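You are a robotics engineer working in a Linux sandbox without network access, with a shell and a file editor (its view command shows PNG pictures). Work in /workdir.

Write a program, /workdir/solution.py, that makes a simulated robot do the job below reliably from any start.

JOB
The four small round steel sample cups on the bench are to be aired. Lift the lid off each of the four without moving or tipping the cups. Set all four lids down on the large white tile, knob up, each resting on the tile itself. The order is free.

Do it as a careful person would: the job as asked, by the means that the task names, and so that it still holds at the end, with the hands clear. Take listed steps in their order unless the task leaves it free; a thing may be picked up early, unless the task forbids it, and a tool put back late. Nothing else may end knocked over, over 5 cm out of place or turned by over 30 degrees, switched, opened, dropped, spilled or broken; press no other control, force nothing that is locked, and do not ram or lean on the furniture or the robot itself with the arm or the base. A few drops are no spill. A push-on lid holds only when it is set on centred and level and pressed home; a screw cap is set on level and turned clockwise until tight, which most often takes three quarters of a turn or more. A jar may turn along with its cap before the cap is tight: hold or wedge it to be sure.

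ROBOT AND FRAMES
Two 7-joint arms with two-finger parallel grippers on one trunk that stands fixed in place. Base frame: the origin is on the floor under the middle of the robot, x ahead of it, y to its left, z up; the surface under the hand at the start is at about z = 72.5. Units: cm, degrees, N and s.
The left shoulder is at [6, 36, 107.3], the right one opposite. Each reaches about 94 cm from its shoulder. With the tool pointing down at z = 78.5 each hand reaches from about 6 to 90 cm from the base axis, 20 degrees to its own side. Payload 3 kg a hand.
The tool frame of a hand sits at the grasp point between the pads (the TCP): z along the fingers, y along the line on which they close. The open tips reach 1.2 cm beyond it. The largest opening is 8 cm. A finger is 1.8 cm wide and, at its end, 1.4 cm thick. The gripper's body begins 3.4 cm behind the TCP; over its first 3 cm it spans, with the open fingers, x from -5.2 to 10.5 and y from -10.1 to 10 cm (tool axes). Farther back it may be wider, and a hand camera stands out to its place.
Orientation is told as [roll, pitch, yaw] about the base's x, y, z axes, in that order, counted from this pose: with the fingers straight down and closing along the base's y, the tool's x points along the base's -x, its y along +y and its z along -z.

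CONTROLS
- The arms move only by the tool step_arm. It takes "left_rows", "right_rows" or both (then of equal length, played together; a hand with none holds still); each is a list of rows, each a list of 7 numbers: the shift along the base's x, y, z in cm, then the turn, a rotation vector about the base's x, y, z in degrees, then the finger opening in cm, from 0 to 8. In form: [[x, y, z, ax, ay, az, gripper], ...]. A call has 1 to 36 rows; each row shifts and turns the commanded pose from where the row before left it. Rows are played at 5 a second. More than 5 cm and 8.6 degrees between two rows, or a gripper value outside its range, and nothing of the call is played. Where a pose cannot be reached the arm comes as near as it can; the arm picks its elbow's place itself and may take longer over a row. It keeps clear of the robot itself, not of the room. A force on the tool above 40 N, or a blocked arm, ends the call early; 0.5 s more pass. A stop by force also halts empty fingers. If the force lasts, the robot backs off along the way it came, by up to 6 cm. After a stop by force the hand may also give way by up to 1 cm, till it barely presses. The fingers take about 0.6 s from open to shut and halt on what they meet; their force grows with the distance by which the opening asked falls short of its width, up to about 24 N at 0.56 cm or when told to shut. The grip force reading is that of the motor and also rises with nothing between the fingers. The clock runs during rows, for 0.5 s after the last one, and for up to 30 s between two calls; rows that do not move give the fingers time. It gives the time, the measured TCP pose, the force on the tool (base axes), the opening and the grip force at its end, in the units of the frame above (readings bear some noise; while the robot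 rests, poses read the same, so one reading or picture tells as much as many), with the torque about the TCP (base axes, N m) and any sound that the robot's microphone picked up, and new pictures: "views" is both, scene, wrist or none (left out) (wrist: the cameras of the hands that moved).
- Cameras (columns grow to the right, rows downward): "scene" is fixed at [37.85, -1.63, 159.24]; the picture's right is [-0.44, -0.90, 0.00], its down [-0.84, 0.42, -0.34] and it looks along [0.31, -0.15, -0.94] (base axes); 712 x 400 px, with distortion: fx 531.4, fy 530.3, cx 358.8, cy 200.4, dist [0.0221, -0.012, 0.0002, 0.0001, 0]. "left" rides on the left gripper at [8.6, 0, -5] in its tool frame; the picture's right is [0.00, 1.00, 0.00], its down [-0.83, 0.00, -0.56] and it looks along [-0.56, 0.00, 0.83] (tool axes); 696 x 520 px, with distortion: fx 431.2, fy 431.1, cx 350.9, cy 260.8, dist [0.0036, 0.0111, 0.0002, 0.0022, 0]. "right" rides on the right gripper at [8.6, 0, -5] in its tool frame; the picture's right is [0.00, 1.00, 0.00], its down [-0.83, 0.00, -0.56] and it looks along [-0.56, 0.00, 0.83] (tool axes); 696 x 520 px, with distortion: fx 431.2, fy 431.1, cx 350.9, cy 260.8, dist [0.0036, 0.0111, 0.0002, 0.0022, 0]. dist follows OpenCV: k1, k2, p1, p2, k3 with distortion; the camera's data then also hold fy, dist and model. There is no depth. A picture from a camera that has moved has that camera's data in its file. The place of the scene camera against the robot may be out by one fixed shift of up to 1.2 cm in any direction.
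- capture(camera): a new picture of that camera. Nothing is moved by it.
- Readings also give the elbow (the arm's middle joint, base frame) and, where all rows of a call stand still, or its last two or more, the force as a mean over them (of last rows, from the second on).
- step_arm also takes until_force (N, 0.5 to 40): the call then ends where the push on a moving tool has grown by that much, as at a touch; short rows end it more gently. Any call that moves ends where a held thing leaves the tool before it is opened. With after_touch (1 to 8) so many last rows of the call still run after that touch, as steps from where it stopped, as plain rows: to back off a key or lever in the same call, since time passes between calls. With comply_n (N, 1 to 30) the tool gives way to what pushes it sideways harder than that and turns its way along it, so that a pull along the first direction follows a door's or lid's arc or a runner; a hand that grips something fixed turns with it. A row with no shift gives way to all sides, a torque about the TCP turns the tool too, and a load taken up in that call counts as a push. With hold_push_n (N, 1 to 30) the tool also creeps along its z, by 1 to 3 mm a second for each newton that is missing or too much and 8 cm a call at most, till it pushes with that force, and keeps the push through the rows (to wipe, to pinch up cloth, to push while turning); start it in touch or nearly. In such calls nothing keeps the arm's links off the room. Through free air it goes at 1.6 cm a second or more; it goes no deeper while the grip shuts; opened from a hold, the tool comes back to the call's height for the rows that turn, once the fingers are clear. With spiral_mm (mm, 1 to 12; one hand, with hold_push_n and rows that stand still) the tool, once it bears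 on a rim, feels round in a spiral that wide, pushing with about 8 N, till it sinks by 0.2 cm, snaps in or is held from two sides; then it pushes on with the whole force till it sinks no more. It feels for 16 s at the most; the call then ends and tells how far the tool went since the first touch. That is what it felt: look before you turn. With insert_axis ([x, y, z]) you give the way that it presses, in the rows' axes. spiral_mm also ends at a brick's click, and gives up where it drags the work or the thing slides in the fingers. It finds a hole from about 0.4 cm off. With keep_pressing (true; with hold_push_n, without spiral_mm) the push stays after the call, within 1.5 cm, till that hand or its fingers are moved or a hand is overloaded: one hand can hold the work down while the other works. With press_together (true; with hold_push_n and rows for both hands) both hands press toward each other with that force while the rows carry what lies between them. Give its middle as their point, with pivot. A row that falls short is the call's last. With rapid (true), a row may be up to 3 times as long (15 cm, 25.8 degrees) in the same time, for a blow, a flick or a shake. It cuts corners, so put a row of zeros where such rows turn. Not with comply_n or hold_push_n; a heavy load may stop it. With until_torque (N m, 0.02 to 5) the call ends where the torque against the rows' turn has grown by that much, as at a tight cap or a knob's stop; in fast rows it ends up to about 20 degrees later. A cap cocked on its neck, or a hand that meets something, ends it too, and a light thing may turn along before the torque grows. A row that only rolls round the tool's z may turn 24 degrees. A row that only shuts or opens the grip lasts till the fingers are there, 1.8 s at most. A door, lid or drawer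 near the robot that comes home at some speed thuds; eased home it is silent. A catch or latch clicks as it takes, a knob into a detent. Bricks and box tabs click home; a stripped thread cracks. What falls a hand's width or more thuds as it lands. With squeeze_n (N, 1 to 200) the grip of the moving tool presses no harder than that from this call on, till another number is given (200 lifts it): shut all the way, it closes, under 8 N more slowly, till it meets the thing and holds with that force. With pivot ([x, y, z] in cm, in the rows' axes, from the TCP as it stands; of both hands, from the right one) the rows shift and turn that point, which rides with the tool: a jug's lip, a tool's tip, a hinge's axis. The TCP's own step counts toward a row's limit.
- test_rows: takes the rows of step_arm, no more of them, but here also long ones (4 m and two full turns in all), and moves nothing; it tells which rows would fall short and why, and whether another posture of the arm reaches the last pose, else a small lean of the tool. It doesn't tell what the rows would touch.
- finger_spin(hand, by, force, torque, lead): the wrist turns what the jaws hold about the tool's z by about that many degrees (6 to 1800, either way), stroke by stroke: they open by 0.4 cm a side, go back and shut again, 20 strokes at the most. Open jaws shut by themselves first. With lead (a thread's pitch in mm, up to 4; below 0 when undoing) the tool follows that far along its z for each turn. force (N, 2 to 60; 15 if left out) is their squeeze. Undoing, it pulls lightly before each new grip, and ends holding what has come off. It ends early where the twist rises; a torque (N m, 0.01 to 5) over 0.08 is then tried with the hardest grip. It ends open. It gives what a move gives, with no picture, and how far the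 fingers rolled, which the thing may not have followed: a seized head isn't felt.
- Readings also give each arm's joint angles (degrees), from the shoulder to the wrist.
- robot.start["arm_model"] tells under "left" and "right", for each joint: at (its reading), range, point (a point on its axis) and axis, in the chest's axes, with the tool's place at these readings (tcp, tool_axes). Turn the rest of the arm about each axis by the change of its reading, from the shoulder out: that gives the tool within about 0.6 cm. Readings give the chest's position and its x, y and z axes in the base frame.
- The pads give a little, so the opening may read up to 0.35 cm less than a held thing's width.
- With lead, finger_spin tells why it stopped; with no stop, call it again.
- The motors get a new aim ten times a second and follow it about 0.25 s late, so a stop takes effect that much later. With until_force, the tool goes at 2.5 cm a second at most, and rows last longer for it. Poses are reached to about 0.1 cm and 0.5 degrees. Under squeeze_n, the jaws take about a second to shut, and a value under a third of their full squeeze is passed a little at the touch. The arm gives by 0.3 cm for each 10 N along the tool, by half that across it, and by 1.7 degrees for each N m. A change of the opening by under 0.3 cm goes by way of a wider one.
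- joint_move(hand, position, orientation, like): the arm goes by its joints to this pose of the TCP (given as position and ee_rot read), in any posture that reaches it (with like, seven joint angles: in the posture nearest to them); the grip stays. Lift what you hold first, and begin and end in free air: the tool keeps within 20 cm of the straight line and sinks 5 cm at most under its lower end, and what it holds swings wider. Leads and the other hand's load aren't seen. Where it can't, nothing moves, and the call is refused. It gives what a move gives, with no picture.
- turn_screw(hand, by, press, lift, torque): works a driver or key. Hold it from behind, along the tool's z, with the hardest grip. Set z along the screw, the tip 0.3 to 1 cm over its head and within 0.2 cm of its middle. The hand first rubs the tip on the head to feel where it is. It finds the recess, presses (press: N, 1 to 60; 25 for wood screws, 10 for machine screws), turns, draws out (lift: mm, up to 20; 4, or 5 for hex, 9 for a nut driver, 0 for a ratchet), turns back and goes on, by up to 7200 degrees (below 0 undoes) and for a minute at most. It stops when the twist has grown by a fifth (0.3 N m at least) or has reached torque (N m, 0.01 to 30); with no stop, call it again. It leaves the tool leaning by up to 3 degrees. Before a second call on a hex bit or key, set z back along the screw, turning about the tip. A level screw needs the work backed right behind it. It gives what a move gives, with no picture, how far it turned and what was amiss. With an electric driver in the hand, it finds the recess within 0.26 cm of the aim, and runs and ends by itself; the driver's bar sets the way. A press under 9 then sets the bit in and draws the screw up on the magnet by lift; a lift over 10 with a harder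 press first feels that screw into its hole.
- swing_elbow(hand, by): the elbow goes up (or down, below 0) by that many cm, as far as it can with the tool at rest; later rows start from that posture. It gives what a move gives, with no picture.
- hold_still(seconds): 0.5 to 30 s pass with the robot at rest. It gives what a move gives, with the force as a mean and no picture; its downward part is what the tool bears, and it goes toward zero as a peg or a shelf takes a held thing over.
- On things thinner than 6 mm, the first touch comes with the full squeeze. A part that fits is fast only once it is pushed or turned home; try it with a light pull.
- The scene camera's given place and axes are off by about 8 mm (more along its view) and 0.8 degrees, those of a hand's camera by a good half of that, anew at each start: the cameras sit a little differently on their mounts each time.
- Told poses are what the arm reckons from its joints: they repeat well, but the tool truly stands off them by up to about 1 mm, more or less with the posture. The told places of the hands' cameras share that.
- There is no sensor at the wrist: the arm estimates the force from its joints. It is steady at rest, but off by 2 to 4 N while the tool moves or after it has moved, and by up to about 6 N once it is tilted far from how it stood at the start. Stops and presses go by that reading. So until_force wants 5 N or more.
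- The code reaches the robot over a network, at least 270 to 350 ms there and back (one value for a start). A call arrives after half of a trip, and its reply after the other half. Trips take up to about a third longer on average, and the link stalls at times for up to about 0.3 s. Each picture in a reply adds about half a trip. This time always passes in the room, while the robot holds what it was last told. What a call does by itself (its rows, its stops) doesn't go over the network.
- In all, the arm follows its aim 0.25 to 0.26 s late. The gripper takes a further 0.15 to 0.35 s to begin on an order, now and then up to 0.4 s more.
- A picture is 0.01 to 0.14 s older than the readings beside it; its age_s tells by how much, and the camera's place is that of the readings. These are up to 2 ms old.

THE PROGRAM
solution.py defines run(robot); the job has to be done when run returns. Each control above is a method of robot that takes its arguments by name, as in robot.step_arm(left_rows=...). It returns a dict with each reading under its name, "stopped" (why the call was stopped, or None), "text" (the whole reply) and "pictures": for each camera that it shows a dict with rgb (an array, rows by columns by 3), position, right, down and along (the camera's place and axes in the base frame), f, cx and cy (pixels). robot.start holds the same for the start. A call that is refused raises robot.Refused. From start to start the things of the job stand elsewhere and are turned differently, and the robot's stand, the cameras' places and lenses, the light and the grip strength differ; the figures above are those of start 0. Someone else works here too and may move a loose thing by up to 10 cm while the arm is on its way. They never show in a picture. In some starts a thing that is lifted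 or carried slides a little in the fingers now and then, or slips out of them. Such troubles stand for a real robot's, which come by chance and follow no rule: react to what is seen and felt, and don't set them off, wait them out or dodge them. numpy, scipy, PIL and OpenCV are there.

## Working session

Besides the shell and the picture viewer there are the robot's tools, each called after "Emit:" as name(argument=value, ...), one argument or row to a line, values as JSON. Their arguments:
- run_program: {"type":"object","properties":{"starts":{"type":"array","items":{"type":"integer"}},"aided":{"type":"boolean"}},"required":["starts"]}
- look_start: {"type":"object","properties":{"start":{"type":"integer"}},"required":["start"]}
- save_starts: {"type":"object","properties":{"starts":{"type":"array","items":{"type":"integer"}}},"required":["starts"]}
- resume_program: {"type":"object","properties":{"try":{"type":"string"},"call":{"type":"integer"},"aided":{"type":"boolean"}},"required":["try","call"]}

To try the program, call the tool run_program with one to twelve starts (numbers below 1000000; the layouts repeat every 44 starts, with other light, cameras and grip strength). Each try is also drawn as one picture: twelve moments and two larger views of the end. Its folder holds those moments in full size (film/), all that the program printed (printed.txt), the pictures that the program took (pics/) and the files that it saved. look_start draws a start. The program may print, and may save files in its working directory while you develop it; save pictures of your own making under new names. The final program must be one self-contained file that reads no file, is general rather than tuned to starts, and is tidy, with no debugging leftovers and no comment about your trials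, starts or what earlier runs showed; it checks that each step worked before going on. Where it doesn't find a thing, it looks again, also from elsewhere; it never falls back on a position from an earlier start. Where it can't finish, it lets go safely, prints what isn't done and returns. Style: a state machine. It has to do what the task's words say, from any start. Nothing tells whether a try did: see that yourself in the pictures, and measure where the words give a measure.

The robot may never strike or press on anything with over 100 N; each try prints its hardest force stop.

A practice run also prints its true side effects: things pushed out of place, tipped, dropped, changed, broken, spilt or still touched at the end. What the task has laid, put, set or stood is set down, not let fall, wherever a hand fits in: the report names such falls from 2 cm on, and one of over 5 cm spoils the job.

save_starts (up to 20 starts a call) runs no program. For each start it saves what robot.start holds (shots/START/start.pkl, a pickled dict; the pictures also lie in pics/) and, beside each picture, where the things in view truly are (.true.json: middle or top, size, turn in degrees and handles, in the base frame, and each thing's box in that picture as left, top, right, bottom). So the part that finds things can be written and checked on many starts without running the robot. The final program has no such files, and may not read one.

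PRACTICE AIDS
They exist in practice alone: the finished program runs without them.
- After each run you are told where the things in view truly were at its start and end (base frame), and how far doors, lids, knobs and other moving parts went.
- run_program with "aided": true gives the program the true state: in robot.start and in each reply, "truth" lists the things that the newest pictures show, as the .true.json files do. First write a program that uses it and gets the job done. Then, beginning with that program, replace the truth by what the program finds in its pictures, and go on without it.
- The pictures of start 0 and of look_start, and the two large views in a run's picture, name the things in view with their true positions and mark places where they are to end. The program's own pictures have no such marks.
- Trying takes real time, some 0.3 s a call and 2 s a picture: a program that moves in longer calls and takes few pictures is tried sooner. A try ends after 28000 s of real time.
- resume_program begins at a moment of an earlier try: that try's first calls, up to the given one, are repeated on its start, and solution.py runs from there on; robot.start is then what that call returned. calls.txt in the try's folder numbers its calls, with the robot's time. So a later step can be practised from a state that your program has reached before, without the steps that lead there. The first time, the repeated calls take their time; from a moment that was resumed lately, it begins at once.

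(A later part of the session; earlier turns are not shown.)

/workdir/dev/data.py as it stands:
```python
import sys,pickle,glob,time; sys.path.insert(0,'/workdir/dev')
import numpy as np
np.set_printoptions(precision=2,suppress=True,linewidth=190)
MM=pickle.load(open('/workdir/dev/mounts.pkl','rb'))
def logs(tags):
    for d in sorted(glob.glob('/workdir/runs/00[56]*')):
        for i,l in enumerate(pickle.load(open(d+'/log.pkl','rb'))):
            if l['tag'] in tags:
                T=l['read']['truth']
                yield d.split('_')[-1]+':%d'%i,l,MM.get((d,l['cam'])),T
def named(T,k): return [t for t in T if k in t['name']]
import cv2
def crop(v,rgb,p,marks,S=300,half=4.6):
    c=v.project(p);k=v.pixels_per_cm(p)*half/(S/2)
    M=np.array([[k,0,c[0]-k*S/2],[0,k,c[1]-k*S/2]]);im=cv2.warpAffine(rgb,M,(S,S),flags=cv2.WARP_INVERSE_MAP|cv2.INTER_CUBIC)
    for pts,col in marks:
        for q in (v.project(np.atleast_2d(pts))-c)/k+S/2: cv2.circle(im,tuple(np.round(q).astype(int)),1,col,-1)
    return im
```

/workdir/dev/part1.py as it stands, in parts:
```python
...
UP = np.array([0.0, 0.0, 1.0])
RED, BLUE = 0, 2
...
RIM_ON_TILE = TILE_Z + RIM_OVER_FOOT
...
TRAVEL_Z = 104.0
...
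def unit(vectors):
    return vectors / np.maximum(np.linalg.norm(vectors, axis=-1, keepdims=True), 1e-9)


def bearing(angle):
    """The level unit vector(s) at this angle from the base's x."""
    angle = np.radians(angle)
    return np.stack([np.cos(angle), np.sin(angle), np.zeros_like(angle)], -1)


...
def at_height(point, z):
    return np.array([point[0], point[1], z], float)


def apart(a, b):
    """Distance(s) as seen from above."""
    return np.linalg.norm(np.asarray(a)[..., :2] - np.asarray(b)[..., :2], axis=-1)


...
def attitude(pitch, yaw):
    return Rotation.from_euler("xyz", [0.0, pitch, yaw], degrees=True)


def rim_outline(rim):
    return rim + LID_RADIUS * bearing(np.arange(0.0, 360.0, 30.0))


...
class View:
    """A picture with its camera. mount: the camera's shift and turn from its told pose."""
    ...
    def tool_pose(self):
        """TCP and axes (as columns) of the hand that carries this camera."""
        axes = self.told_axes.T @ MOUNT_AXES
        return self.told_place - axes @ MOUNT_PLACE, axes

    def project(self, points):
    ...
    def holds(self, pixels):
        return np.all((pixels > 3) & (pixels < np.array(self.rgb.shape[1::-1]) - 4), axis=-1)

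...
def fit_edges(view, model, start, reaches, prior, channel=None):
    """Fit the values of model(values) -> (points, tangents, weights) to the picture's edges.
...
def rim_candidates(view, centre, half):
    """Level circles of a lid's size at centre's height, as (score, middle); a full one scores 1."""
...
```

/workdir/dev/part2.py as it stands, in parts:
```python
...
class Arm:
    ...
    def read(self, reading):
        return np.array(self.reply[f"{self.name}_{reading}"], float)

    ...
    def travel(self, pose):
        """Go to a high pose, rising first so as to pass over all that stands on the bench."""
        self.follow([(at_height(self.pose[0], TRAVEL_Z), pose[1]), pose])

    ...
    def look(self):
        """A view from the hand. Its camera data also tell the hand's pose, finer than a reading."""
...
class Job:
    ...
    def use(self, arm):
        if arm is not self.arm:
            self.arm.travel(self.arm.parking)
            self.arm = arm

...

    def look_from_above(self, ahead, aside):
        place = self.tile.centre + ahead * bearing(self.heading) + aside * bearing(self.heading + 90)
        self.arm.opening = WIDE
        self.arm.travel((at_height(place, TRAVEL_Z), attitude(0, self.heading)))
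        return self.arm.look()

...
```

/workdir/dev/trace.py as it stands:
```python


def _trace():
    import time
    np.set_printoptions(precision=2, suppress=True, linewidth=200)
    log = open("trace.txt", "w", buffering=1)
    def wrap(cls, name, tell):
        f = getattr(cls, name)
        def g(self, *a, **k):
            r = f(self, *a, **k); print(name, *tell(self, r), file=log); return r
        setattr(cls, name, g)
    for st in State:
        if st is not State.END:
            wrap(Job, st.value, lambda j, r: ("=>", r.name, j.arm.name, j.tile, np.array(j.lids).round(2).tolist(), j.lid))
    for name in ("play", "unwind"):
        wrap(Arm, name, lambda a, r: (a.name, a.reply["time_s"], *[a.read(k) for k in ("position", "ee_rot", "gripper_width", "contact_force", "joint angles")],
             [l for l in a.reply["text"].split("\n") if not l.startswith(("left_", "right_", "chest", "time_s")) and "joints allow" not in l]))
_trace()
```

Emit:
run_program(
  starts=[66,78,84,51],
)

```text
start 66: the program crashed; ended at 8 s after 2 calls; force stops 0; side effects: none; picture: runs/010_start66/film.png
truly, at the start (base frame, cm): domed cup lid middle [55.8, 12.8, 77.6], turned -90.0 degrees; large white tile middle [37.2, -14.6, 72.8], turned 105.0 degrees; domed cup lid middle [55.9, 5.8, 77.6], turned -67.0 degrees; domed cup lid middle [56.4, -7.9, 77.6], turned -21.0 degrees; flat cup lid middle [56.5, -21.3, 77.6], turned 25.0 degrees; wide steel ring middle [69.8, 8.2, 95.0], turned -89.0 degrees; narrow steel ring middle [69.8, 8.2, 95.0], turned -89.0 degrees; knobbed hole cap middle [69.8, 8.2, 95.6], turned -89.0 degrees; bath temperature dial middle [59.5, 1.5, 81.3], turned to 0.0 degrees (shut 0.0, open 260.0); steel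 sample cup middle [55.8, 12.8, 74.6], turned -90.0 degrees; steel sample cup middle [55.9, 5.8, 74.6], turned -67.0 degrees; pipette plunger middle [57.8, 21.5, 73.8], slid to -0.0 (shut 0.0, open 1.2); wide steel ring middle [70.0, -3.2, 95.0], turned -89.0 degrees; knobbed hole cap middle [70.0, -3.2, 95.6], turned -89.0 degrees; narrow steel ring middle [70.0, -3.2, 95.0], turned -89.0 degrees; knobbed hole cap middle [70.2, -14.5, 95.6], turned -89.0 degrees
truly, at the end (base frame, cm): domed cup lid middle [55.8, 12.8, 77.6], turned -90.0 degrees; large white tile middle [37.2, -14.6, 72.8], turned 105.0 degrees; domed cup lid middle [55.9, 5.8, 77.6], turned -67.0 degrees; domed cup lid middle [56.4, -7.9, 77.6], turned -21.0 degrees; flat cup lid middle [56.5, -21.3, 77.6], turned 25.0 degrees; napkin pack middle [51.9, -62.7, 77.6], turned -81.0 degrees; hot plate dial middle [62.2, -57.7, 78.8], turned to 0.0 degrees (shut 0.0, open 270.0); bagged buffer salt bottle middle [60.3, 37.2, 75.8], turned -88.0 degrees; amber rubber tube middle [49.8, 27.1, 72.9]
truly, parts that move: bath temperature dial turns from 0 (shut) to 260 (open) degrees: 0 at the start, 0 to 0 on the way, 0 at the end; pipette plunger slides from 0 (shut) to 12 (open) mm: -0 at the start, -0 to -0 on the way, -0 at the end; hot plate dial turns from 0 (shut) to 270 (open) degrees: 0 at the start, 0 to 0 on the way, 0 at the end
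Traceback (most recent call last):
  File "solution.py", line 770, in run
    Job(robot).run()
    ~~~~~~~~~~~~~~^^
  File "solution.py", line 533, in run
    state = getattr(self, state.value)()
  File "solution.py", line 780, in g
    r = f(self, *a, **k); print(name, *tell(self, r), file=log); return r
  File "solution.py", line 549, in seek_tile
    for view in self.wide_views():
                ^^^^^^^^^^^^^^^
AttributeError: 'Job' object has no attribute 'wide_views'

start 78: the program crashed; ended at 8 s after 2 calls; force stops 0; side effects: none; picture: runs/010_start78/film.png
truly, at the start (base frame, cm): domed cup lid middle [51.6, 55.6, 77.6], turned -45.0 degrees; large white tile middle [58.7, 23.2, 72.8], turned 133.0 degrees; domed cup lid middle [56.6, 50.7, 77.6], turned -22.0 degrees; domed cup lid middle [66.7, 41.4, 77.6], turned 24.0 degrees; flat cup lid middle [76.2, 32.0, 77.6], turned 70.0 degrees; amber rubber tube middle [37.3, 61.5, 72.9]; knobbed hole cap middle [64.8, 62.3, 95.6], turned -44.0 degrees; wide steel ring middle [64.8, 62.3, 95.0], turned -44.0 degrees; narrow steel ring middle [64.8, 62.3, 95.0], turned -44.0 degrees; pipette plunger middle [46.8, 63.2, 73.8], slid to -0.0 (shut 0.0, open 1.2); steel sample cup middle [51.6, 55.6, 74.6], turned -45.0 degrees; bath temperature dial middle [62.2, 50.2, 81.3], turned to 0.0 degrees (shut 0.0, open 260.0); bagged buffer salt bottle middle [37.5, 76.0, 75.8], turned -43.0 degrees; steel sample cup middle [56.6, 50.7, 74.6], turned -22.0 degrees; pipette middle [53.6, 73.2, 73.3], turned 60.0 degrees; steel sample cup middle [76.2, 32.0, 74.6], turned 70.0 degrees
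truly, at the end (base frame, cm): domed cup lid middle [51.6, 55.6, 77.6], turned -45.0 degrees; large white tile middle [58.7, 23.2, 72.8], turned 133.0 degrees; domed cup lid middle [56.6, 50.7, 77.6], turned -22.0 degrees; domed cup lid middle [66.7, 41.4, 77.6], turned 24.0 degrees; flat cup lid middle [76.2, 32.0, 77.6], turned 70.0 degrees; amber rubber tube middle [37.3, 61.5, 72.9]; pipette plunger middle [46.8, 63.2, 73.8], slid to -0.0 (shut 0.0, open 1.2); steel sample cup middle [51.6, 55.6, 74.6], turned -45.0 degrees; knobbed hole cap middle [64.8, 62.3, 95.6], turned -44.0 degrees; wide steel ring middle [64.8, 62.3, 95.0], turned -44.0 degrees; narrow steel ring middle [64.8, 62.3, 95.0], turned -44.0 degrees; bagged buffer salt bottle middle [37.5, 76.0, 75.8], turned -43.0 degrees; bath temperature dial middle [62.2, 50.2, 81.3], turned to 0.0 degrees (shut 0.0, open 260.0); steel sample cup middle [56.6, 50.7, 74.6], turned -22.0 degrees; pipette middle [53.6, 73.2, 73.3], turned 60.0 degrees; knobbed hole cap middle [72.9, 54.4, 95.6], turned -44.0 degrees
truly, parts that move: pipette plunger slides from 0 (shut) to 12 (open) mm: -0 at the start, -0 to -0 on the way, -0 at the end; bath temperature dial turns from 0 (shut) to 260 (open) degrees: 0 at the start, 0 to 0 on the way, 0 at the end
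Traceback (most recent call last):
  File "solution.py", line 770, in run
    Job(robot).run()
    ~~~~~~~~~~~~~~^^
  File "solution.py", line 533, in run
    state = getattr(self, state.value)()
  File "solution.py", line 780, in g
    r = f(self, *a, **k); print(name, *tell(self, r), file=log); return r
  File "solution.py", line 549, in seek_tile
    for view in self.wide_views():
                ^^^^^^^^^^^^^^^
AttributeError: 'Job' object has no attribute 'wide_views'

start 84: the program crashed; ended at 9 s after 2 calls; force stops 0; side effects: none; picture: runs/010_start84/film.png
truly, at the start (base frame, cm): domed cup lid middle [80.8, 17.8, 77.6], turned -90.0 degrees; large white tile middle [60.6, -26.4, 72.8], turned -88.0 degrees; domed cup lid middle [80.9, 10.8, 77.6], turned -67.0 degrees; domed cup lid middle [81.4, -2.9, 77.6], turned -21.0 degrees; flat cup lid middle [81.5, -16.3, 77.6], turned 25.0 degrees; amber rubber tube middle [74.8, 32.1, 72.9]; steel sample cup middle [81.5, -16.3, 74.6], turned 25.0 degrees; steel sample cup middle [80.8, 17.8, 74.6], turned -90.0 degrees; pipette plunger middle [82.8, 26.5, 73.8], slid to -0.0 (shut 0.0, open 1.2); steel sample cup middle [80.9, 10.8, 74.6], turned -67.0 degrees; bath mains switch middle [84.9, -6.4, 81.3], turned to 0.0 degrees (shut 0.0, open 90.0); bath temperature dial middle [84.5, 6.5, 81.3], turned to 0.0 degrees (shut 0.0, open 260.0); steel sample cup middle [81.4, -2.9, 74.6], turned -21.0 degrees; bagged buffer salt bottle middle [85.3, 42.2, 75.8], turned -88.0 degrees; pipette middle [94.6, 28.8, 73.3], turned 15.0 degrees; napkin pack middle [76.9, -57.7, 77.6], turned -80.0 degrees
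truly, at the end (base frame, cm): domed cup lid middle [80.8, 17.8, 77.6], turned -90.0 degrees; large white tile middle [60.6, -26.4, 72.8], turned -88.0 degrees; domed cup lid middle [80.9, 10.8, 77.6], turned -67.0 degrees; domed cup lid middle [81.4, -2.9, 77.6], turned -21.0 degrees; flat cup lid middle [81.5, -16.3, 77.6], turned 25.0 degrees
truly, parts that move: pipette plunger slides from 0 (shut) to 12 (open) mm: -0 at the start, -0 to -0 on the way, -0 at the end; bath mains switch turns from 0 (shut) to 90 (open) degrees: 0 at the start, 0 to 0 on the way, 0 at the end; bath temperature dial turns from 0 (shut) to 260 (open) degrees: 0 at the start, 0 to 0 on the way, 0 at the end
Traceback (most recent call last):
  File "solution.py", line 770, in run
    Job(robot).run()
    ~~~~~~~~~~~~~~^^
  File "solution.py", line 533, in run
    state = getattr(self, state.value)()
  File "solution.py", line 780, in g
    r = f(self, *a, **k); print(name, *tell(self, r), file=log); return r
  File "solution.py", line 549, in seek_tile
    for view in self.wide_views():
                ^^^^^^^^^^^^^^^
AttributeError: 'Job' object has no attribute 'wide_views'

start 51: the program crashed; ended at 8 s after 2 calls; force stops 0; side effects: none; picture: runs/010_start51/film.png
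truly, at the start (base frame, cm): domed cup lid middle [50.8, 17.8, 77.6], turned -90.0 degrees; large white tile middle [35.6, -2.0, 72.8], turned 90.0 degrees; domed cup lid middle [50.9, 10.8, 77.6], turned -67.0 degrees; domed cup lid middle [51.4, -2.9, 77.6], turned -21.0 degrees; flat cup lid middle [51.5, -16.3, 77.6], turned 25.0 degrees; knobbed hole cap middle [64.8, 13.2, 95.6], turned -89.0 degrees; wide steel ring middle [64.8, 13.2, 95.0], turned -89.0 degrees; narrow steel ring middle [64.8, 13.2, 95.0], turned -89.0 degrees; knobbed hole cap middle [65.2, -9.5, 95.6], turned -89.0 degrees; wide steel ring middle [65.2, -9.5, 95.0], turned -89.0 degrees; narrow steel ring middle [65.2, -9.5, 95.0], turned -89.0 degrees; bath mains switch middle [54.9, -6.4, 81.3], turned to 0.0 degrees (shut 0.0, open 90.0); black vial cap middle [67.8, -5.4, 100.3], turned -60.0 degrees; knobbed hole cap middle [65.0, 1.8, 95.6], turned -89.0 degrees; wide steel ring middle [65.0, 1.8, 95.0], turned -89.0 degrees; narrow steel ring middle [65.0, 1.8, 95.0], turned -89.0 degrees
truly, at the end (base frame, cm): domed cup lid middle [50.8, 17.8, 77.6], turned -90.0 degrees; large white tile middle [35.6, -2.0, 72.8], turned 90.0 degrees; domed cup lid middle [50.9, 10.8, 77.6], turned -67.0 degrees; domed cup lid middle [51.4, -2.9, 77.6], turned -21.0 degrees; flat cup lid middle [51.5, -16.3, 77.6], turned 25.0 degrees; napkin pack middle [46.9, -57.7, 77.6], turned -81.0 degrees; hot plate dial middle [57.2, -52.7, 78.8], turned to 0.0 degrees (shut 0.0, open 270.0); bagged buffer salt bottle middle [55.3, 42.2, 75.8], turned -88.0 degrees; amber rubber tube middle [44.8, 32.1, 72.9]; lab beaker middle [40.0, -85.0, 77.2], turned -70.0 degrees
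truly, parts that move: bath mains switch turns from 0 (shut) to 90 (open) degrees: 0 at the start, 0 to 0 on the way, 0 at the end; pipette plunger slides from 0 (shut) to 12 (open) mm: -0 at the start, -0 to -0 on the way, -0 at the end; hot plate dial turns from 0 (shut) to 270 (open) degrees: 0 at the start, 0 to 0 on the way, 0 at the end
Traceback (most recent call last):
  File "solution.py", line 770, in run
    Job(robot).run()
    ~~~~~~~~~~~~~~^^
  File "solution.py", line 533, in run
    state = getattr(self, state.value)()
  File "solution.py", line 780, in g
    r = f(self, *a, **k); print(name, *tell(self, r), file=log); return r
  File "solution.py", line 549, in seek_tile
    for view in self.wide_views():
                ^^^^^^^^^^^^^^^
AttributeError: 'Job' object has no attribute 'wide_views'
```

```bash
cd /workdir/dev && python - <<'E'
s=open('part2.py').read()
s=s.replace('''    def look_from_above(self''','''    def wide_views(self):
        """Views of the bench, each taken only when the one before has not served."""
        for _ in range(2):
            yield View(self.robot.capture(camera="scene")["pictures"]["scene"])
        for arm in self.arms:
            self.use(arm)
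            for aside, yaw in ((35, 20), (25, 0), (0, 0)):
                arm.travel((np.array([32.0, aside * arm.side, TRAVEL_Z]), attitude(0, yaw * arm.side)))
                yield arm.look()

    def look_from_above(self''')
open('part2.py','w').write(s)
E
cat > lint.py <<'E'
import re,ast,builtins
s=open('/workdir/solution.py').read();t=ast.parse(s)
defined={n.name for n in ast.walk(t) if isinstance(n,(ast.FunctionDef,ast.ClassDef))}|{n.attr for n in ast.walk(t) if isinstance(n,ast.Attribute) and isinstance(n.ctx,ast.Store)}|{n.id for n in ast.walk(t) if isinstance(n,ast.Name) and isinstance(n.ctx,ast.Store)}|{n.arg for n in ast.walk(t) if isinstance(n,ast.arg)}|{n.asname or n.name for n in ast.walk(t) if isinstance(n,ast.alias)}
print('undefined attrs',set(re.findall(r'\b(?:self|arm|view|tile|State)\.(\w+)',s))-defined)
print('undefined names',{n.id for n in ast.walk(t) if isinstance(n,ast.Name)}-defined-set(dir(builtins)))
print('used once',[d for d in defined if len(re.findall(r'\b'+d+r'\b',s))<2])
print('long lines',[i+1 for i,l in enumerate(s.split('\n')) if len(l)>110],len(s.split('\n')))
E
cat part1.py part2.py trace.py > ../solution.py; python lint.py
```

```text
undefined attrs set()
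undefined names {'refusal'}
used once ['time']
long lines [382, 770, 794, 796, 797] 799
```

Emit:
run_program(
  starts=[66],
)

```text
start 66: the program ran to its end; ended at 139 s after 76 calls; force stops 0; side effects: none; picture: runs/011_start66/film.png
truly, at the start (base frame, cm): domed cup lid middle [55.8, 12.8, 77.6], turned -90.0 degrees; large white tile middle [37.2, -14.6, 72.8], turned 105.0 degrees; domed cup lid middle [55.9, 5.8, 77.6], turned -67.0 degrees; domed cup lid middle [56.4, -7.9, 77.6], turned -21.0 degrees; flat cup lid middle [56.5, -21.3, 77.6], turned 25.0 degrees; wide steel ring middle [69.8, 8.2, 95.0], turned -89.0 degrees; narrow steel ring middle [69.8, 8.2, 95.0], turned -89.0 degrees; knobbed hole cap middle [69.8, 8.2, 95.6], turned -89.0 degrees; bath temperature dial middle [59.5, 1.5, 81.3], turned to 0.0 degrees (shut 0.0, open 260.0); steel sample cup middle [55.8, 12.8, 74.6], turned -90.0 degrees; steel sample cup middle [55.9, 5.8, 74.6], turned -67.0 degrees; pipette plunger middle [57.8, 21.5, 73.8], slid to -0.0 (shut 0.0, open 1.2); wide steel ring middle [70.0, -3.2, 95.0], turned -89.0 degrees; knobbed hole cap middle [70.0, -3.2, 95.6], turned -89.0 degrees; narrow steel ring middle [70.0, -3.2, 95.0], turned -89.0 degrees; knobbed hole cap middle [70.2, -14.5, 95.6], turned -89.0 degrees
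truly, at the end (base frame, cm): domed cup lid middle [32.3, -7.3, 74.3], turned -90.0 degrees; large white tile middle [37.2, -14.6, 72.8], turned 105.0 degrees; domed cup lid middle [38.7, -11.4, 74.3], turned -66.0 degrees; domed cup lid middle [35.3, -18.1, 74.3], turned -21.0 degrees; flat cup lid middle [41.6, -22.2, 74.3], turned 25.0 degrees; bath mains switch middle [59.9, -11.4, 81.3], turned to 0.0 degrees (shut 0.0, open 90.0); steel sample cup middle [56.4, -7.9, 74.6], turned -21.0 degrees; steel sample cup middle [56.5, -21.3, 74.6], turned 25.0 degrees; bath temperature dial middle [59.5, 1.5, 81.3], turned to 0.0 degrees (shut 0.0, open 260.0); knobbed hole cap middle [70.2, -14.5, 95.6], turned -89.0 degrees; wide steel ring middle [70.2, -14.5, 95.0], turned -89.0 degrees; narrow steel ring middle [70.2, -14.5, 95.0], turned -89.0 degrees; knobbed hole cap middle [70.0, -3.2, 95.6], turned -89.0 degrees; wide steel ring middle [70.0, -3.2, 95.0], turned -89.0 degrees; narrow steel ring middle [70.0, -3.2, 95.0], turned -89.0 degrees; black vial cap middle [72.8, -10.4, 100.3], turned -60.0 degrees
truly, parts that move: bath temperature dial turns from 0 (shut) to 260 (open) degrees: 0 at the start, 0 to 0 on the way, 0 at the end; pipette plunger slides from 0 (shut) to 12 (open) mm: -0 at the start, -0 to -0 on the way, -0 at the end; bath mains switch turns from 0 (shut) to 90 (open) degrees: 0 at the start, 0 to 0 on the way, 0 at the end
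Done: all four lids rest on the tile, knob up.
```

```bash
cd /workdir && ls runs/011_start66 runs/011_start66/pics | head -30; cut -c1-210 runs/011_start66/trace.txt | sed 's/Tile(centre=array//; s/  */ /g' | head -48; cat runs/011_start66/pics/$(ls runs/011_start66/pics | grep json | tail -1)
```

```text
runs/011_start66:
calls.txt
film
film.png
pics
printed.txt
solution.py
trace.txt

runs/011_start66/pics:
000_left.json
000_left.png
000_right.json
000_right.png
000_scene.json
000_scene.png
004_scene.json
004_scene.png
006_right.json
006_right.png
010_right.json
010_right.png
014_right.json
014_right.png
016_right.json
016_right.png
023_right.json
023_right.png
029_right.json
029_right.png
play right 3.7 [ 29.91 -52.01 104.03] [ 0.3 -0.1 0.1] 8.0 [1.9 2. 1. ] [-15.1 -50.4 -18.6 164.3 -15.3 65.4 -20.8] []
play left 7.7 [ 29.92 51.98 103.97] [-0.1 -0.1 -0.1] 8.0 [2. 1. 1.2] [ -8.8 -52.2 -24.4 164. -20.6 66.9 -16.1] []
clear_view => SEEK_TILE right None [] None
seek_tile => SURVEY right ([ 37.1 , -16.94, 73.1 ]), angle=np.float64(105.36894125992396)) [] None
play right 12.3 [ 32.1 -18.34 104.01] [-0.3 0. 15.5] 8.0 [-0.6 0.1 1.5] [ 17.1 -43. 16.8 160.6 12.6 61.9 8. ] []
unwind right 15.3 [ 32.12 -18.21 103.93] [ 0. 0. 15.6] 8.0 [1.1 0. 1.3] [ 32.2 -41.3 2.1 161. 1.5 60.3 17.4] []
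play right 18.5 [ 36.54 3.31 103.98] [-0.2 0. 1.3] 8.0 [0.9 1.2 0.8] [ 31.9 -6.7 19.9 130.7 2.6 55.7 48.8] []
survey => CHOOSE right ([ 36.97, -14.68, 73.1 ]), angle=np.float64(105.38516962155698)) [[55.69, 5.8, 76.57], [56.29, -21.25, 76.57], [56.24, -7.88, 76.57], [55.6, 12.7, 76.57]] None
choose => AIM right ([ 36.97, -14.68, 73.1 ]), angle=np.float64(105.38516962155698)) [[55.69, 5.8, 76.57], [56.29, -21.25, 76.57], [56.24, -7.88, 76.57], [55.6, 12.7, 76.57]] [ 56.29 -21.25 7
play right 23.6 [ 53.31 -21.44 88.27] [ 0.2 -20.1 0.9] 2.96 [2. 1.7 0.4] [ 12.4 8. -0.3 147.8 -40. 5.7 50.5] []
play right 26.2 [ 55.9 -21.33 81.98] [ 0.2 -20.1 0.9] 2.96 [1.6 0.9 0.5] [ 23.7 22.2 -13.6 140. -47.5 -2.1 58.8] []
aim => GRASP right ([ 36.97, -14.68, 73.1 ]), angle=np.float64(105.38516962155698)) [[55.69, 5.8, 76.57], [56.24, -7.88, 76.57], [55.6, 12.7, 76.57]] [ 56.49 -21.18 76.57]
play right 29.4 [ 56.5 -21.23 79.23] [ 0.2 -20.1 0.9] 2.96 [ 0.8 1.9 -1.2] [ 28.1 28.1 -18.2 137.3 -47.9 -5.9 61.1] []
play right 30.8 [ 56.47 -21.25 79.22] [ -0.3 -19.8 1.1] 1.01 [1.4 1.4 0.3] [ 27.8 27.9 -17.7 137.2 -47.9 -5. 60.8] []
grasp => CARRY right ([ 36.97, -14.68, 73.1 ]), angle=np.float64(105.38516962155698)) [[55.69, 5.8, 76.57], [56.24, -7.88, 76.57], [55.6, 12.7, 76.57]] [ 56.49 -21.18 76.57]
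play right 32.2 [ 56.51 -21.27 80.71] [ -0.3 -19.8 1.1] 1.01 [2. 2.2 2. ] [ 24.7 24.9 -14.4 138.1 -47.1 -2.5 59. ] []
play right 34.6 [ 41.61 -22.3 80. ] [ -0.3 -19.8 1. ] 1.01 [ 2.6 0.4 -1.5] [ 76.7 27.8 -58.9 162.9 -42.6 -23. 66.8] []
carry => SET_DOWN right ([ 36.97, -14.68, 73.1 ]), angle=np.float64(105.38516962155698)) [[55.69, 5.8, 76.57], [56.24, -7.88, 76.57], [55.6, 12.7, 76.57]] [ 56.49 -21.18 76.57]
play right 38.1 [ 41.62 -22.21 75.98] [ -0.3 -19.8 1. ] 1.01 [1.7 1.3 0.7] [ 71.4 38.9 -50.6 159.8 -38.1 -31.1 68.4] ["stopped in row 9 (right hand): the force on the tool changed by as much as was asked; 
set_down => RELEASE right ([ 36.97, -14.68, 73.1 ]), angle=np.float64(105.38516962155698)) [[55.69, 5.8, 76.57], [56.24, -7.88, 76.57], [55.6, 12.7, 76.57]] [ 56.49 -21.18 76.57]
play right 39.6 [ 41.62 -22.21 75.98] [ -0.3 -19.8 1. ] 3.01 [2. 1.3 1.1] [ 71.4 38.9 -50.6 159.8 -38.1 -31.1 68.4] []
play right 41.0 [ 41.64 -22.23 78.96] [ -0.3 -19.8 1.1] 3.01 [2.3 0.6 0.4] [ 74.3 30.3 -55.6 162.3 -40.4 -25. 66. ] []
release => SURVEY right ([ 36.97, -14.68, 73.1 ]), angle=np.float64(105.38516962155698)) [[55.69, 5.8, 76.57], [56.24, -7.88, 76.57], [55.6, 12.7, 76.57]] [ 56.49 -21.18 76.57]
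play right 44.0 [ 31.94 -14.82 103.96] [ 0.1 -0.2 1.2] 8.0 [0.4 2.1 2.9] [ 76.8 -45.1 -36. 157. -27.5 64.6 61. ] []
unwind right 47.7 [ 31.97 -14.73 103.94] [0.1 0.1 1.5] 8.0 [0.3 0.4 2.5] [ 35. -36.8 4.2 158. 3.1 58.8 35.2] []
survey => CHOOSE right ([ 36.97, -14.63, 73.1 ]), angle=np.float64(105.39515937729165)) [[56.04, -7.95, 76.57], [55.59, 5.71, 76.57], [41.48, -22.17, 73.37], [55.6, 12.7, 76.57]] [ 56.49 -21.1
choose => AIM right ([ 36.97, -14.63, 73.1 ]), angle=np.float64(105.39515937729165)) [[56.04, -7.95, 76.57], [55.59, 5.71, 76.57], [41.48, -22.17, 73.37], [55.6, 12.7, 76.57]] [56.04 -7.95 76.
play right 51.4 [52.97 -7.95 88.13] [ 0. -20.2 0.9] 3.01 [1.2 0.1 0.2] [ 25.2 14.3 3.1 136.6 -42.2 14.7 66.9] []
play right 54.1 [55.88 -8. 81.99] [ 0. -20.1 0.9] 3.01 [0.8 1. 1.6] [ 28.2 26.3 -2.6 129.1 -49.2 9.6 72.8] []
aim => GRASP right ([ 36.97, -14.63, 73.1 ]), angle=np.float64(105.39515937729165)) [[55.59, 5.71, 76.57], [41.48, -22.17, 73.37], [55.6, 12.7, 76.57]] [56.38 -7.84 76.57]
play right 56.8 [56.34 -7.89 79.2 ] [ 0.1 -20.2 0.9] 3.01 [1. 2.6 1.7] [ 30.9 31.1 -5.9 126.5 -51.9 6.8 76.2] []
play right 58.2 [56.33 -7.88 79.34] [ 0. -19.7 1.4] 1.01 [1.1 1.6 4.8] [ 29.5 30.8 -4.4 126.6 -50.8 7.5 74.3] []
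grasp => CARRY right ([ 36.97, -14.63, 73.1 ]), angle=np.float64(105.39515937729165)) [[55.59, 5.71, 76.57], [41.48, -22.17, 73.37], [55.6, 12.7, 76.57]] [56.38 -7.84 76.57]
play right 59.7 [56.4 -7.9 80.71] [ -0.1 -19.7 1.4] 1.01 [ 0.1 -0.1 -0.5] [ 28. 28.7 -2.7 127.4 -49.1 9. 72.1] []
play right 63.6 [ 35.3 -17.96 80.05] [ 0.2 -19.8 1.3] 1.01 [1.4 1. 0.7] [ -52.7 28.8 69.8 160.3 -112.4 32.1 118.4] []
carry => SET_DOWN right ([ 36.97, -14.63, 73.1 ]), angle=np.float64(105.39515937729165)) [[55.59, 5.71, 76.57], [41.48, -22.17, 73.37], [55.6, 12.7, 76.57]] [56.38 -7.84 76.57]
play right 67.0 [ 35.31 -18.05 76.15] [ 0.2 -19.8 1.3] 1.01 [1.1 1. 2.1] [ -50.2 44. 62.9 158.4 -121.7 44.2 118.4] ["stopped in row 9 (right hand): the force on the tool changed by as much as was 
set_down => RELEASE right ([ 36.97, -14.63, 73.1 ]), angle=np.float64(105.39515937729165)) [[55.59, 5.71, 76.57], [41.48, -22.17, 73.37], [55.6, 12.7, 76.57]] [56.38 -7.84 76.57]
play right 68.4 [ 35.31 -18.05 76.15] [ 0.2 -19.8 1.3] 3.01 [ 1.8 1.6 -0.1] [ -50.2 44. 62.9 158.4 -121.7 44.2 118.4] []
play right 69.8 [ 35.28 -18.05 79.15] [ 0.1 -19.8 1.3] 3.01 [-0.3 2.6 -0.9] [ -58.4 42.1 71.8 161.2 -115.5 44. 113.5] []
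release => SURVEY right ([ 36.97, -14.63, 73.1 ]), angle=np.float64(105.39515937729165)) [[55.59, 5.71, 76.57], [41.48, -22.17, 73.37], [55.6, 12.7, 76.57]] [56.38 -7.84 76.57]
play right 71.3 [ 35.36 -18.03 81.19] [ 0.1 -18. 0.9] 8.0 [0.3 1.2 1.8] [ -63.3 39.2 77.8 162.1 -107.6 41.4 108.6] ["right hand out of reach, approached as far as the arm can: row 1 (row 1: the arm
play right 74.1 [ 35.35 -18.07 83.23] [ 0.2 -16.7 0.9] 8.0 [1.7 0.8 0.5] [-56.3 9. 75.3 162.1 -93.4 13.2 108.2] ["right hand out of reach, approached as far as the arm can: row 1 (row 1: the arm would 
play right 79.8 [ 31.78 -14.58 104.01] [-0.2 0. 1.2] 8.0 [ 1.7 -1.1 1.9] [ 64.8 -40.1 -24.3 157.4 -17.7 61.4 53.3] []
unwind right 82.7 [ 31.79 -14.52 103.94] [0. 0.1 1.4] 8.0 [0.8 0.6 2. ] [ 35.4 -36.8 4.3 158. 3.1 58.9 35.9] []
survey => CHOOSE right ([ 36.97, -14.66, 73.1 ]), angle=np.float64(105.38591920949054)) [[55.6, 5.68, 76.57], [41.1, -22.21, 73.37], [35.11, -18.03, 73.37], [55.6, 12.7, 76.57]] [56.38 -7.84 7
choose => AIM right ([ 36.97, -14.66, 73.1 ]), angle=np.float64(105.38591920949054)) [[55.6, 5.68, 76.57], [41.1, -22.21, 73.37], [35.11, -18.03, 73.37], [55.6, 12.7, 76.57]] [55.6 5.68 76.5
play right 86.6 [52.58 5.64 88.28] [ -0.1 -19.8 0.9] 3.01 [0.5 2. 0.1] [ 34.5 24.2 7.7 119.4 -38.1 26.3 73.3] []
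{"position": [23.34, -14.88, 108.98], "right": [-0.0205, 0.9998, 0.0019], "down": [0.8255, 0.0158, 0.5642], "along": [0.564, 0.0131, -0.8256], "f": 431.2, "cx": 350.9, "cy": 260.8, "fy": 431.1, "dist": [0.0036, 0.0111, 0.0002, 0.0022, 0], "model": "radial", "age_s": 0.05}
```

View /workdir/runs/011_start66/film.png

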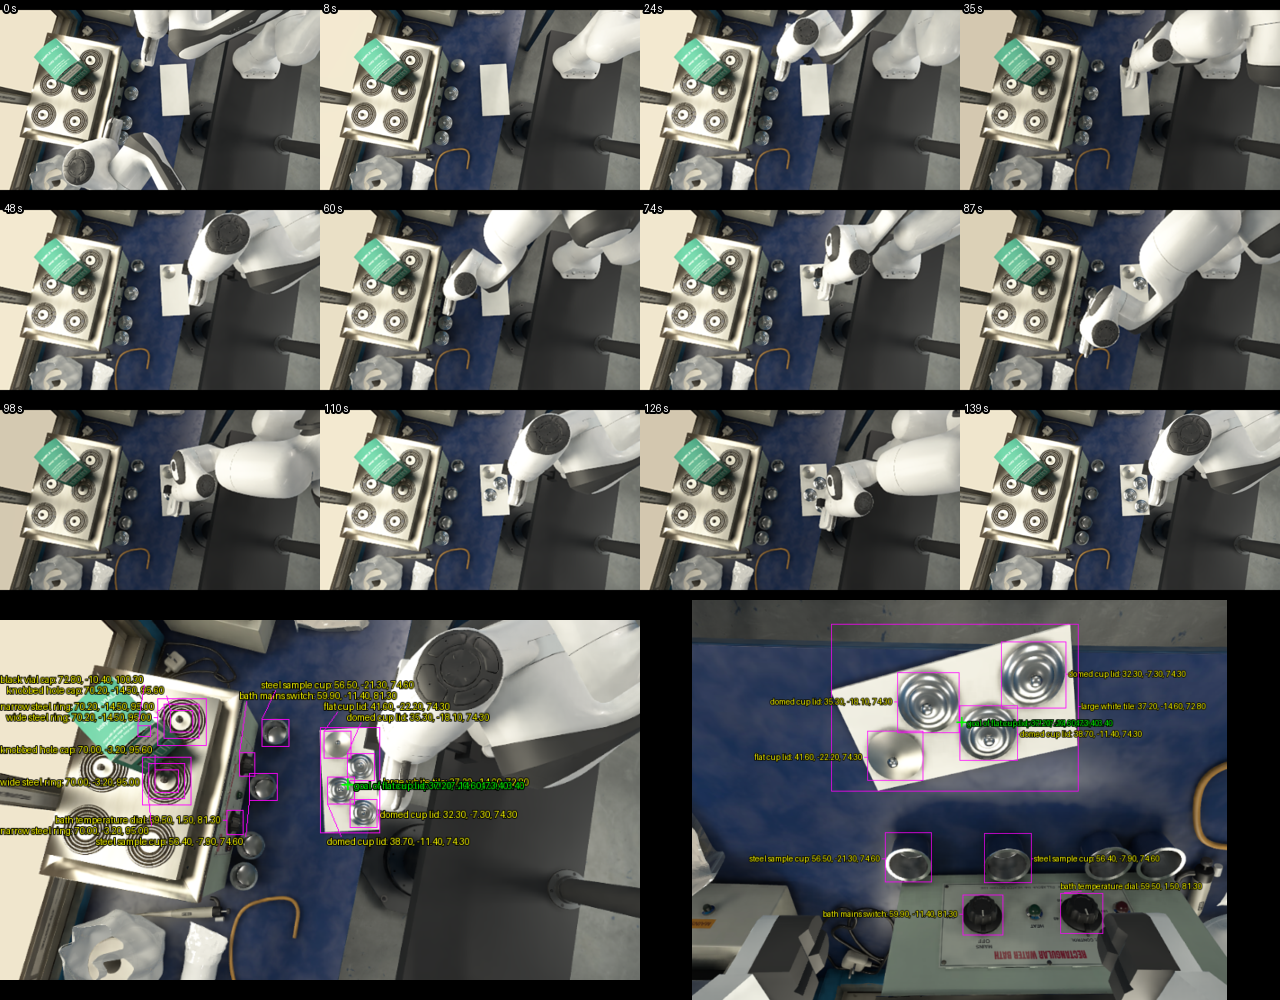

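```bash
cd /workdir/dev && cat > t10.py <<'E'
from data import *
from part1 import *
from collections import defaultdict
C=[]
for n,l,m,T in logs(('placed','over')):
    v=View(l['pic'],m); tcp,ax=v.tool_pose(); f=unit(at_height(-ax[:,0],0)); B=np.array([f,np.cross(UP,f),UP])
    lids=named(T,'cup lid')
    if l['tag']!='over': lids=[min(lids,key=lambda t:apart(t['centre'],tcp+3*f))]
    for t in lids:
        c=at_height(t['centre'],RIM_ON_TILE)
        if t['centre'][2]>76 or not v.holds(v.project(rim_outline(c))).all(): continue
        C.append((l['tag'],t['name'][:4],v,c,B,max(rim_candidates(v,c,6),key=lambda e:e[0])[1]))
def variant(view,guess,r0,reaches,ch,slack):
    out=bearing(np.arange(0,360,4.)); start=np.r_[guess[:2],r0]
    val,b=fit_edges(view,lambda c:(at_height(c,guess[2])+c[2]*out,np.cross(out,UP),1.0),start,reaches,lambda c:(c-start)/[1,1,slack],ch)
    return at_height(val,guess[2]),val[2]
for name,fn in dict(cand=lambda v,g:(g,0),now=fit_rim,a=lambda v,g:variant(v,g,3.3,(.6,.4,.25),RED,1),b=lambda v,g:variant(v,g,3.3,(.6,.4,.25),None,1),c=lambda v,g:variant(v,g,3.24,(.7,.5),RED,.001),d=lambda v,g:variant(v,g,3.4,(.7,.5),RED,1)).items():
    E=defaultdict(list)
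    for tag,k,v,c,B,g in C:
        r,x=fn(v,g);E[tag,k].append(np.r_[(B@(r-c))[:2],x])
    for k in sorted(E): A=np.array(E[k]);print(name,k,A.mean(0),A.std(0),A.min(0),A.max(0))
E
python t10.py
```

```text
cand ('over', 'dome') [-0.12  0.12  0.  ] [0.26 0.17 0.  ] [-0.6 -0.3  0. ] [0.31 0.45 0.  ]
cand ('over', 'flat') [-0.04 -0.02  0.  ] [0.23 0.13 0.  ] [-0.45 -0.3   0.  ] [0.3  0.15 0.  ]
cand ('placed', 'dome') [-0.04 -0.03  0.  ] [0.23 0.12 0.  ] [-0.45 -0.3   0.  ] [0.3  0.16 0.  ]
cand ('placed', 'flat') [ 0.01 -0.03  0.  ] [0.18 0.12 0.  ] [-0.3 -0.3  0. ] [0.32 0.15 0.  ]
now ('over', 'dome') [-0.09  0.08  0.81] [0.22 0.23 0.14] [-0.55 -0.33  0.44] [0.28 0.59 1.  ]
now ('over', 'flat') [-0.02 -0.03  0.81] [0.2  0.15 0.11] [-0.4  -0.37  0.58] [0.31 0.24 0.96]
now ('placed', 'dome') [-0.1   0.    0.78] [0.23 0.1  0.11] [-0.54 -0.21  0.53] [0.33 0.14 0.98]
now ('placed', 'flat') [-0.03  0.01  0.9 ] [0.1  0.11 0.04] [-0.19 -0.23  0.84] [0.15 0.14 0.96]
a ('over', 'dome') [-0.04  0.03  3.23] [0.2  0.15 0.05] [-0.45 -0.33  3.1 ] [0.35 0.35 3.35]
a ('over', 'flat') [-0.09  0.13  3.4 ] [0.18 0.17 0.02] [-0.37 -0.24  3.38] [0.24 0.46 3.44]
a ('placed', 'dome') [-0.04 -0.    3.25] [0.2  0.1  0.06] [-0.42 -0.24  3.1 ] [0.28 0.22 3.38]
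a ('placed', 'flat') [-0.18  0.05  3.35] [0.12 0.12 0.02] [-0.38 -0.19  3.32] [0.01 0.17 3.41]
b ('over', 'dome') [ 0.08 -0.05  3.08] [0.21 0.15 0.07] [-0.44 -0.44  2.84] [0.45 0.28 3.21]
b ('over', 'flat') [-0.02  0.    3.27] [0.19 0.15 0.04] [-0.3  -0.37  3.23] [0.31 0.25 3.4 ]
b ('placed', 'dome') [ 0.01 -0.    3.22] [0.19 0.1  0.05] [-0.57 -0.22  2.98] [0.27 0.18 3.34]
b ('placed', 'flat') [-0.02  0.    3.25] [0.12 0.11 0.02] [-0.22 -0.23  3.23] [0.18 0.15 3.28]
c ('over', 'dome') [-0.02  0.01  3.24] [0.18 0.14 0.  ] [-0.28 -0.32  3.24] [0.3  0.28 3.24]
c ('over', 'flat') [-0.07  0.04  3.24] [0.23 0.24 0.  ] [-0.47 -0.35  3.24] [0.3  0.63 3.24]
c ('placed', 'dome') [-0.04 -0.    3.24] [0.2 0.1 0. ] [-0.43 -0.23  3.24] [0.27 0.18 3.24]
c ('placed', 'flat') [-0.12  0.02  3.24] [0.18 0.11 0.  ] [-0.4  -0.18  3.24] [0.19 0.19 3.24]
d ('over', 'dome') [-0.01  0.01  3.21] [0.19 0.15 0.06] [-0.29 -0.34  3.09] [0.36 0.33 3.34]
d ('over', 'flat') [-0.09  0.13  3.4 ] [0.18 0.17 0.02] [-0.37 -0.23  3.38] [0.23 0.46 3.44]
d ('placed', 'dome') [-0.14  0.    3.27] [0.19 0.1  0.08] [-0.54 -0.24  2.99] [0.21 0.18 3.38]
d ('placed', 'flat') [-0.18  0.05  3.35] [0.12 0.12 0.03] [-0.39 -0.19  3.32] [-0.    0.17  3.42]
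```

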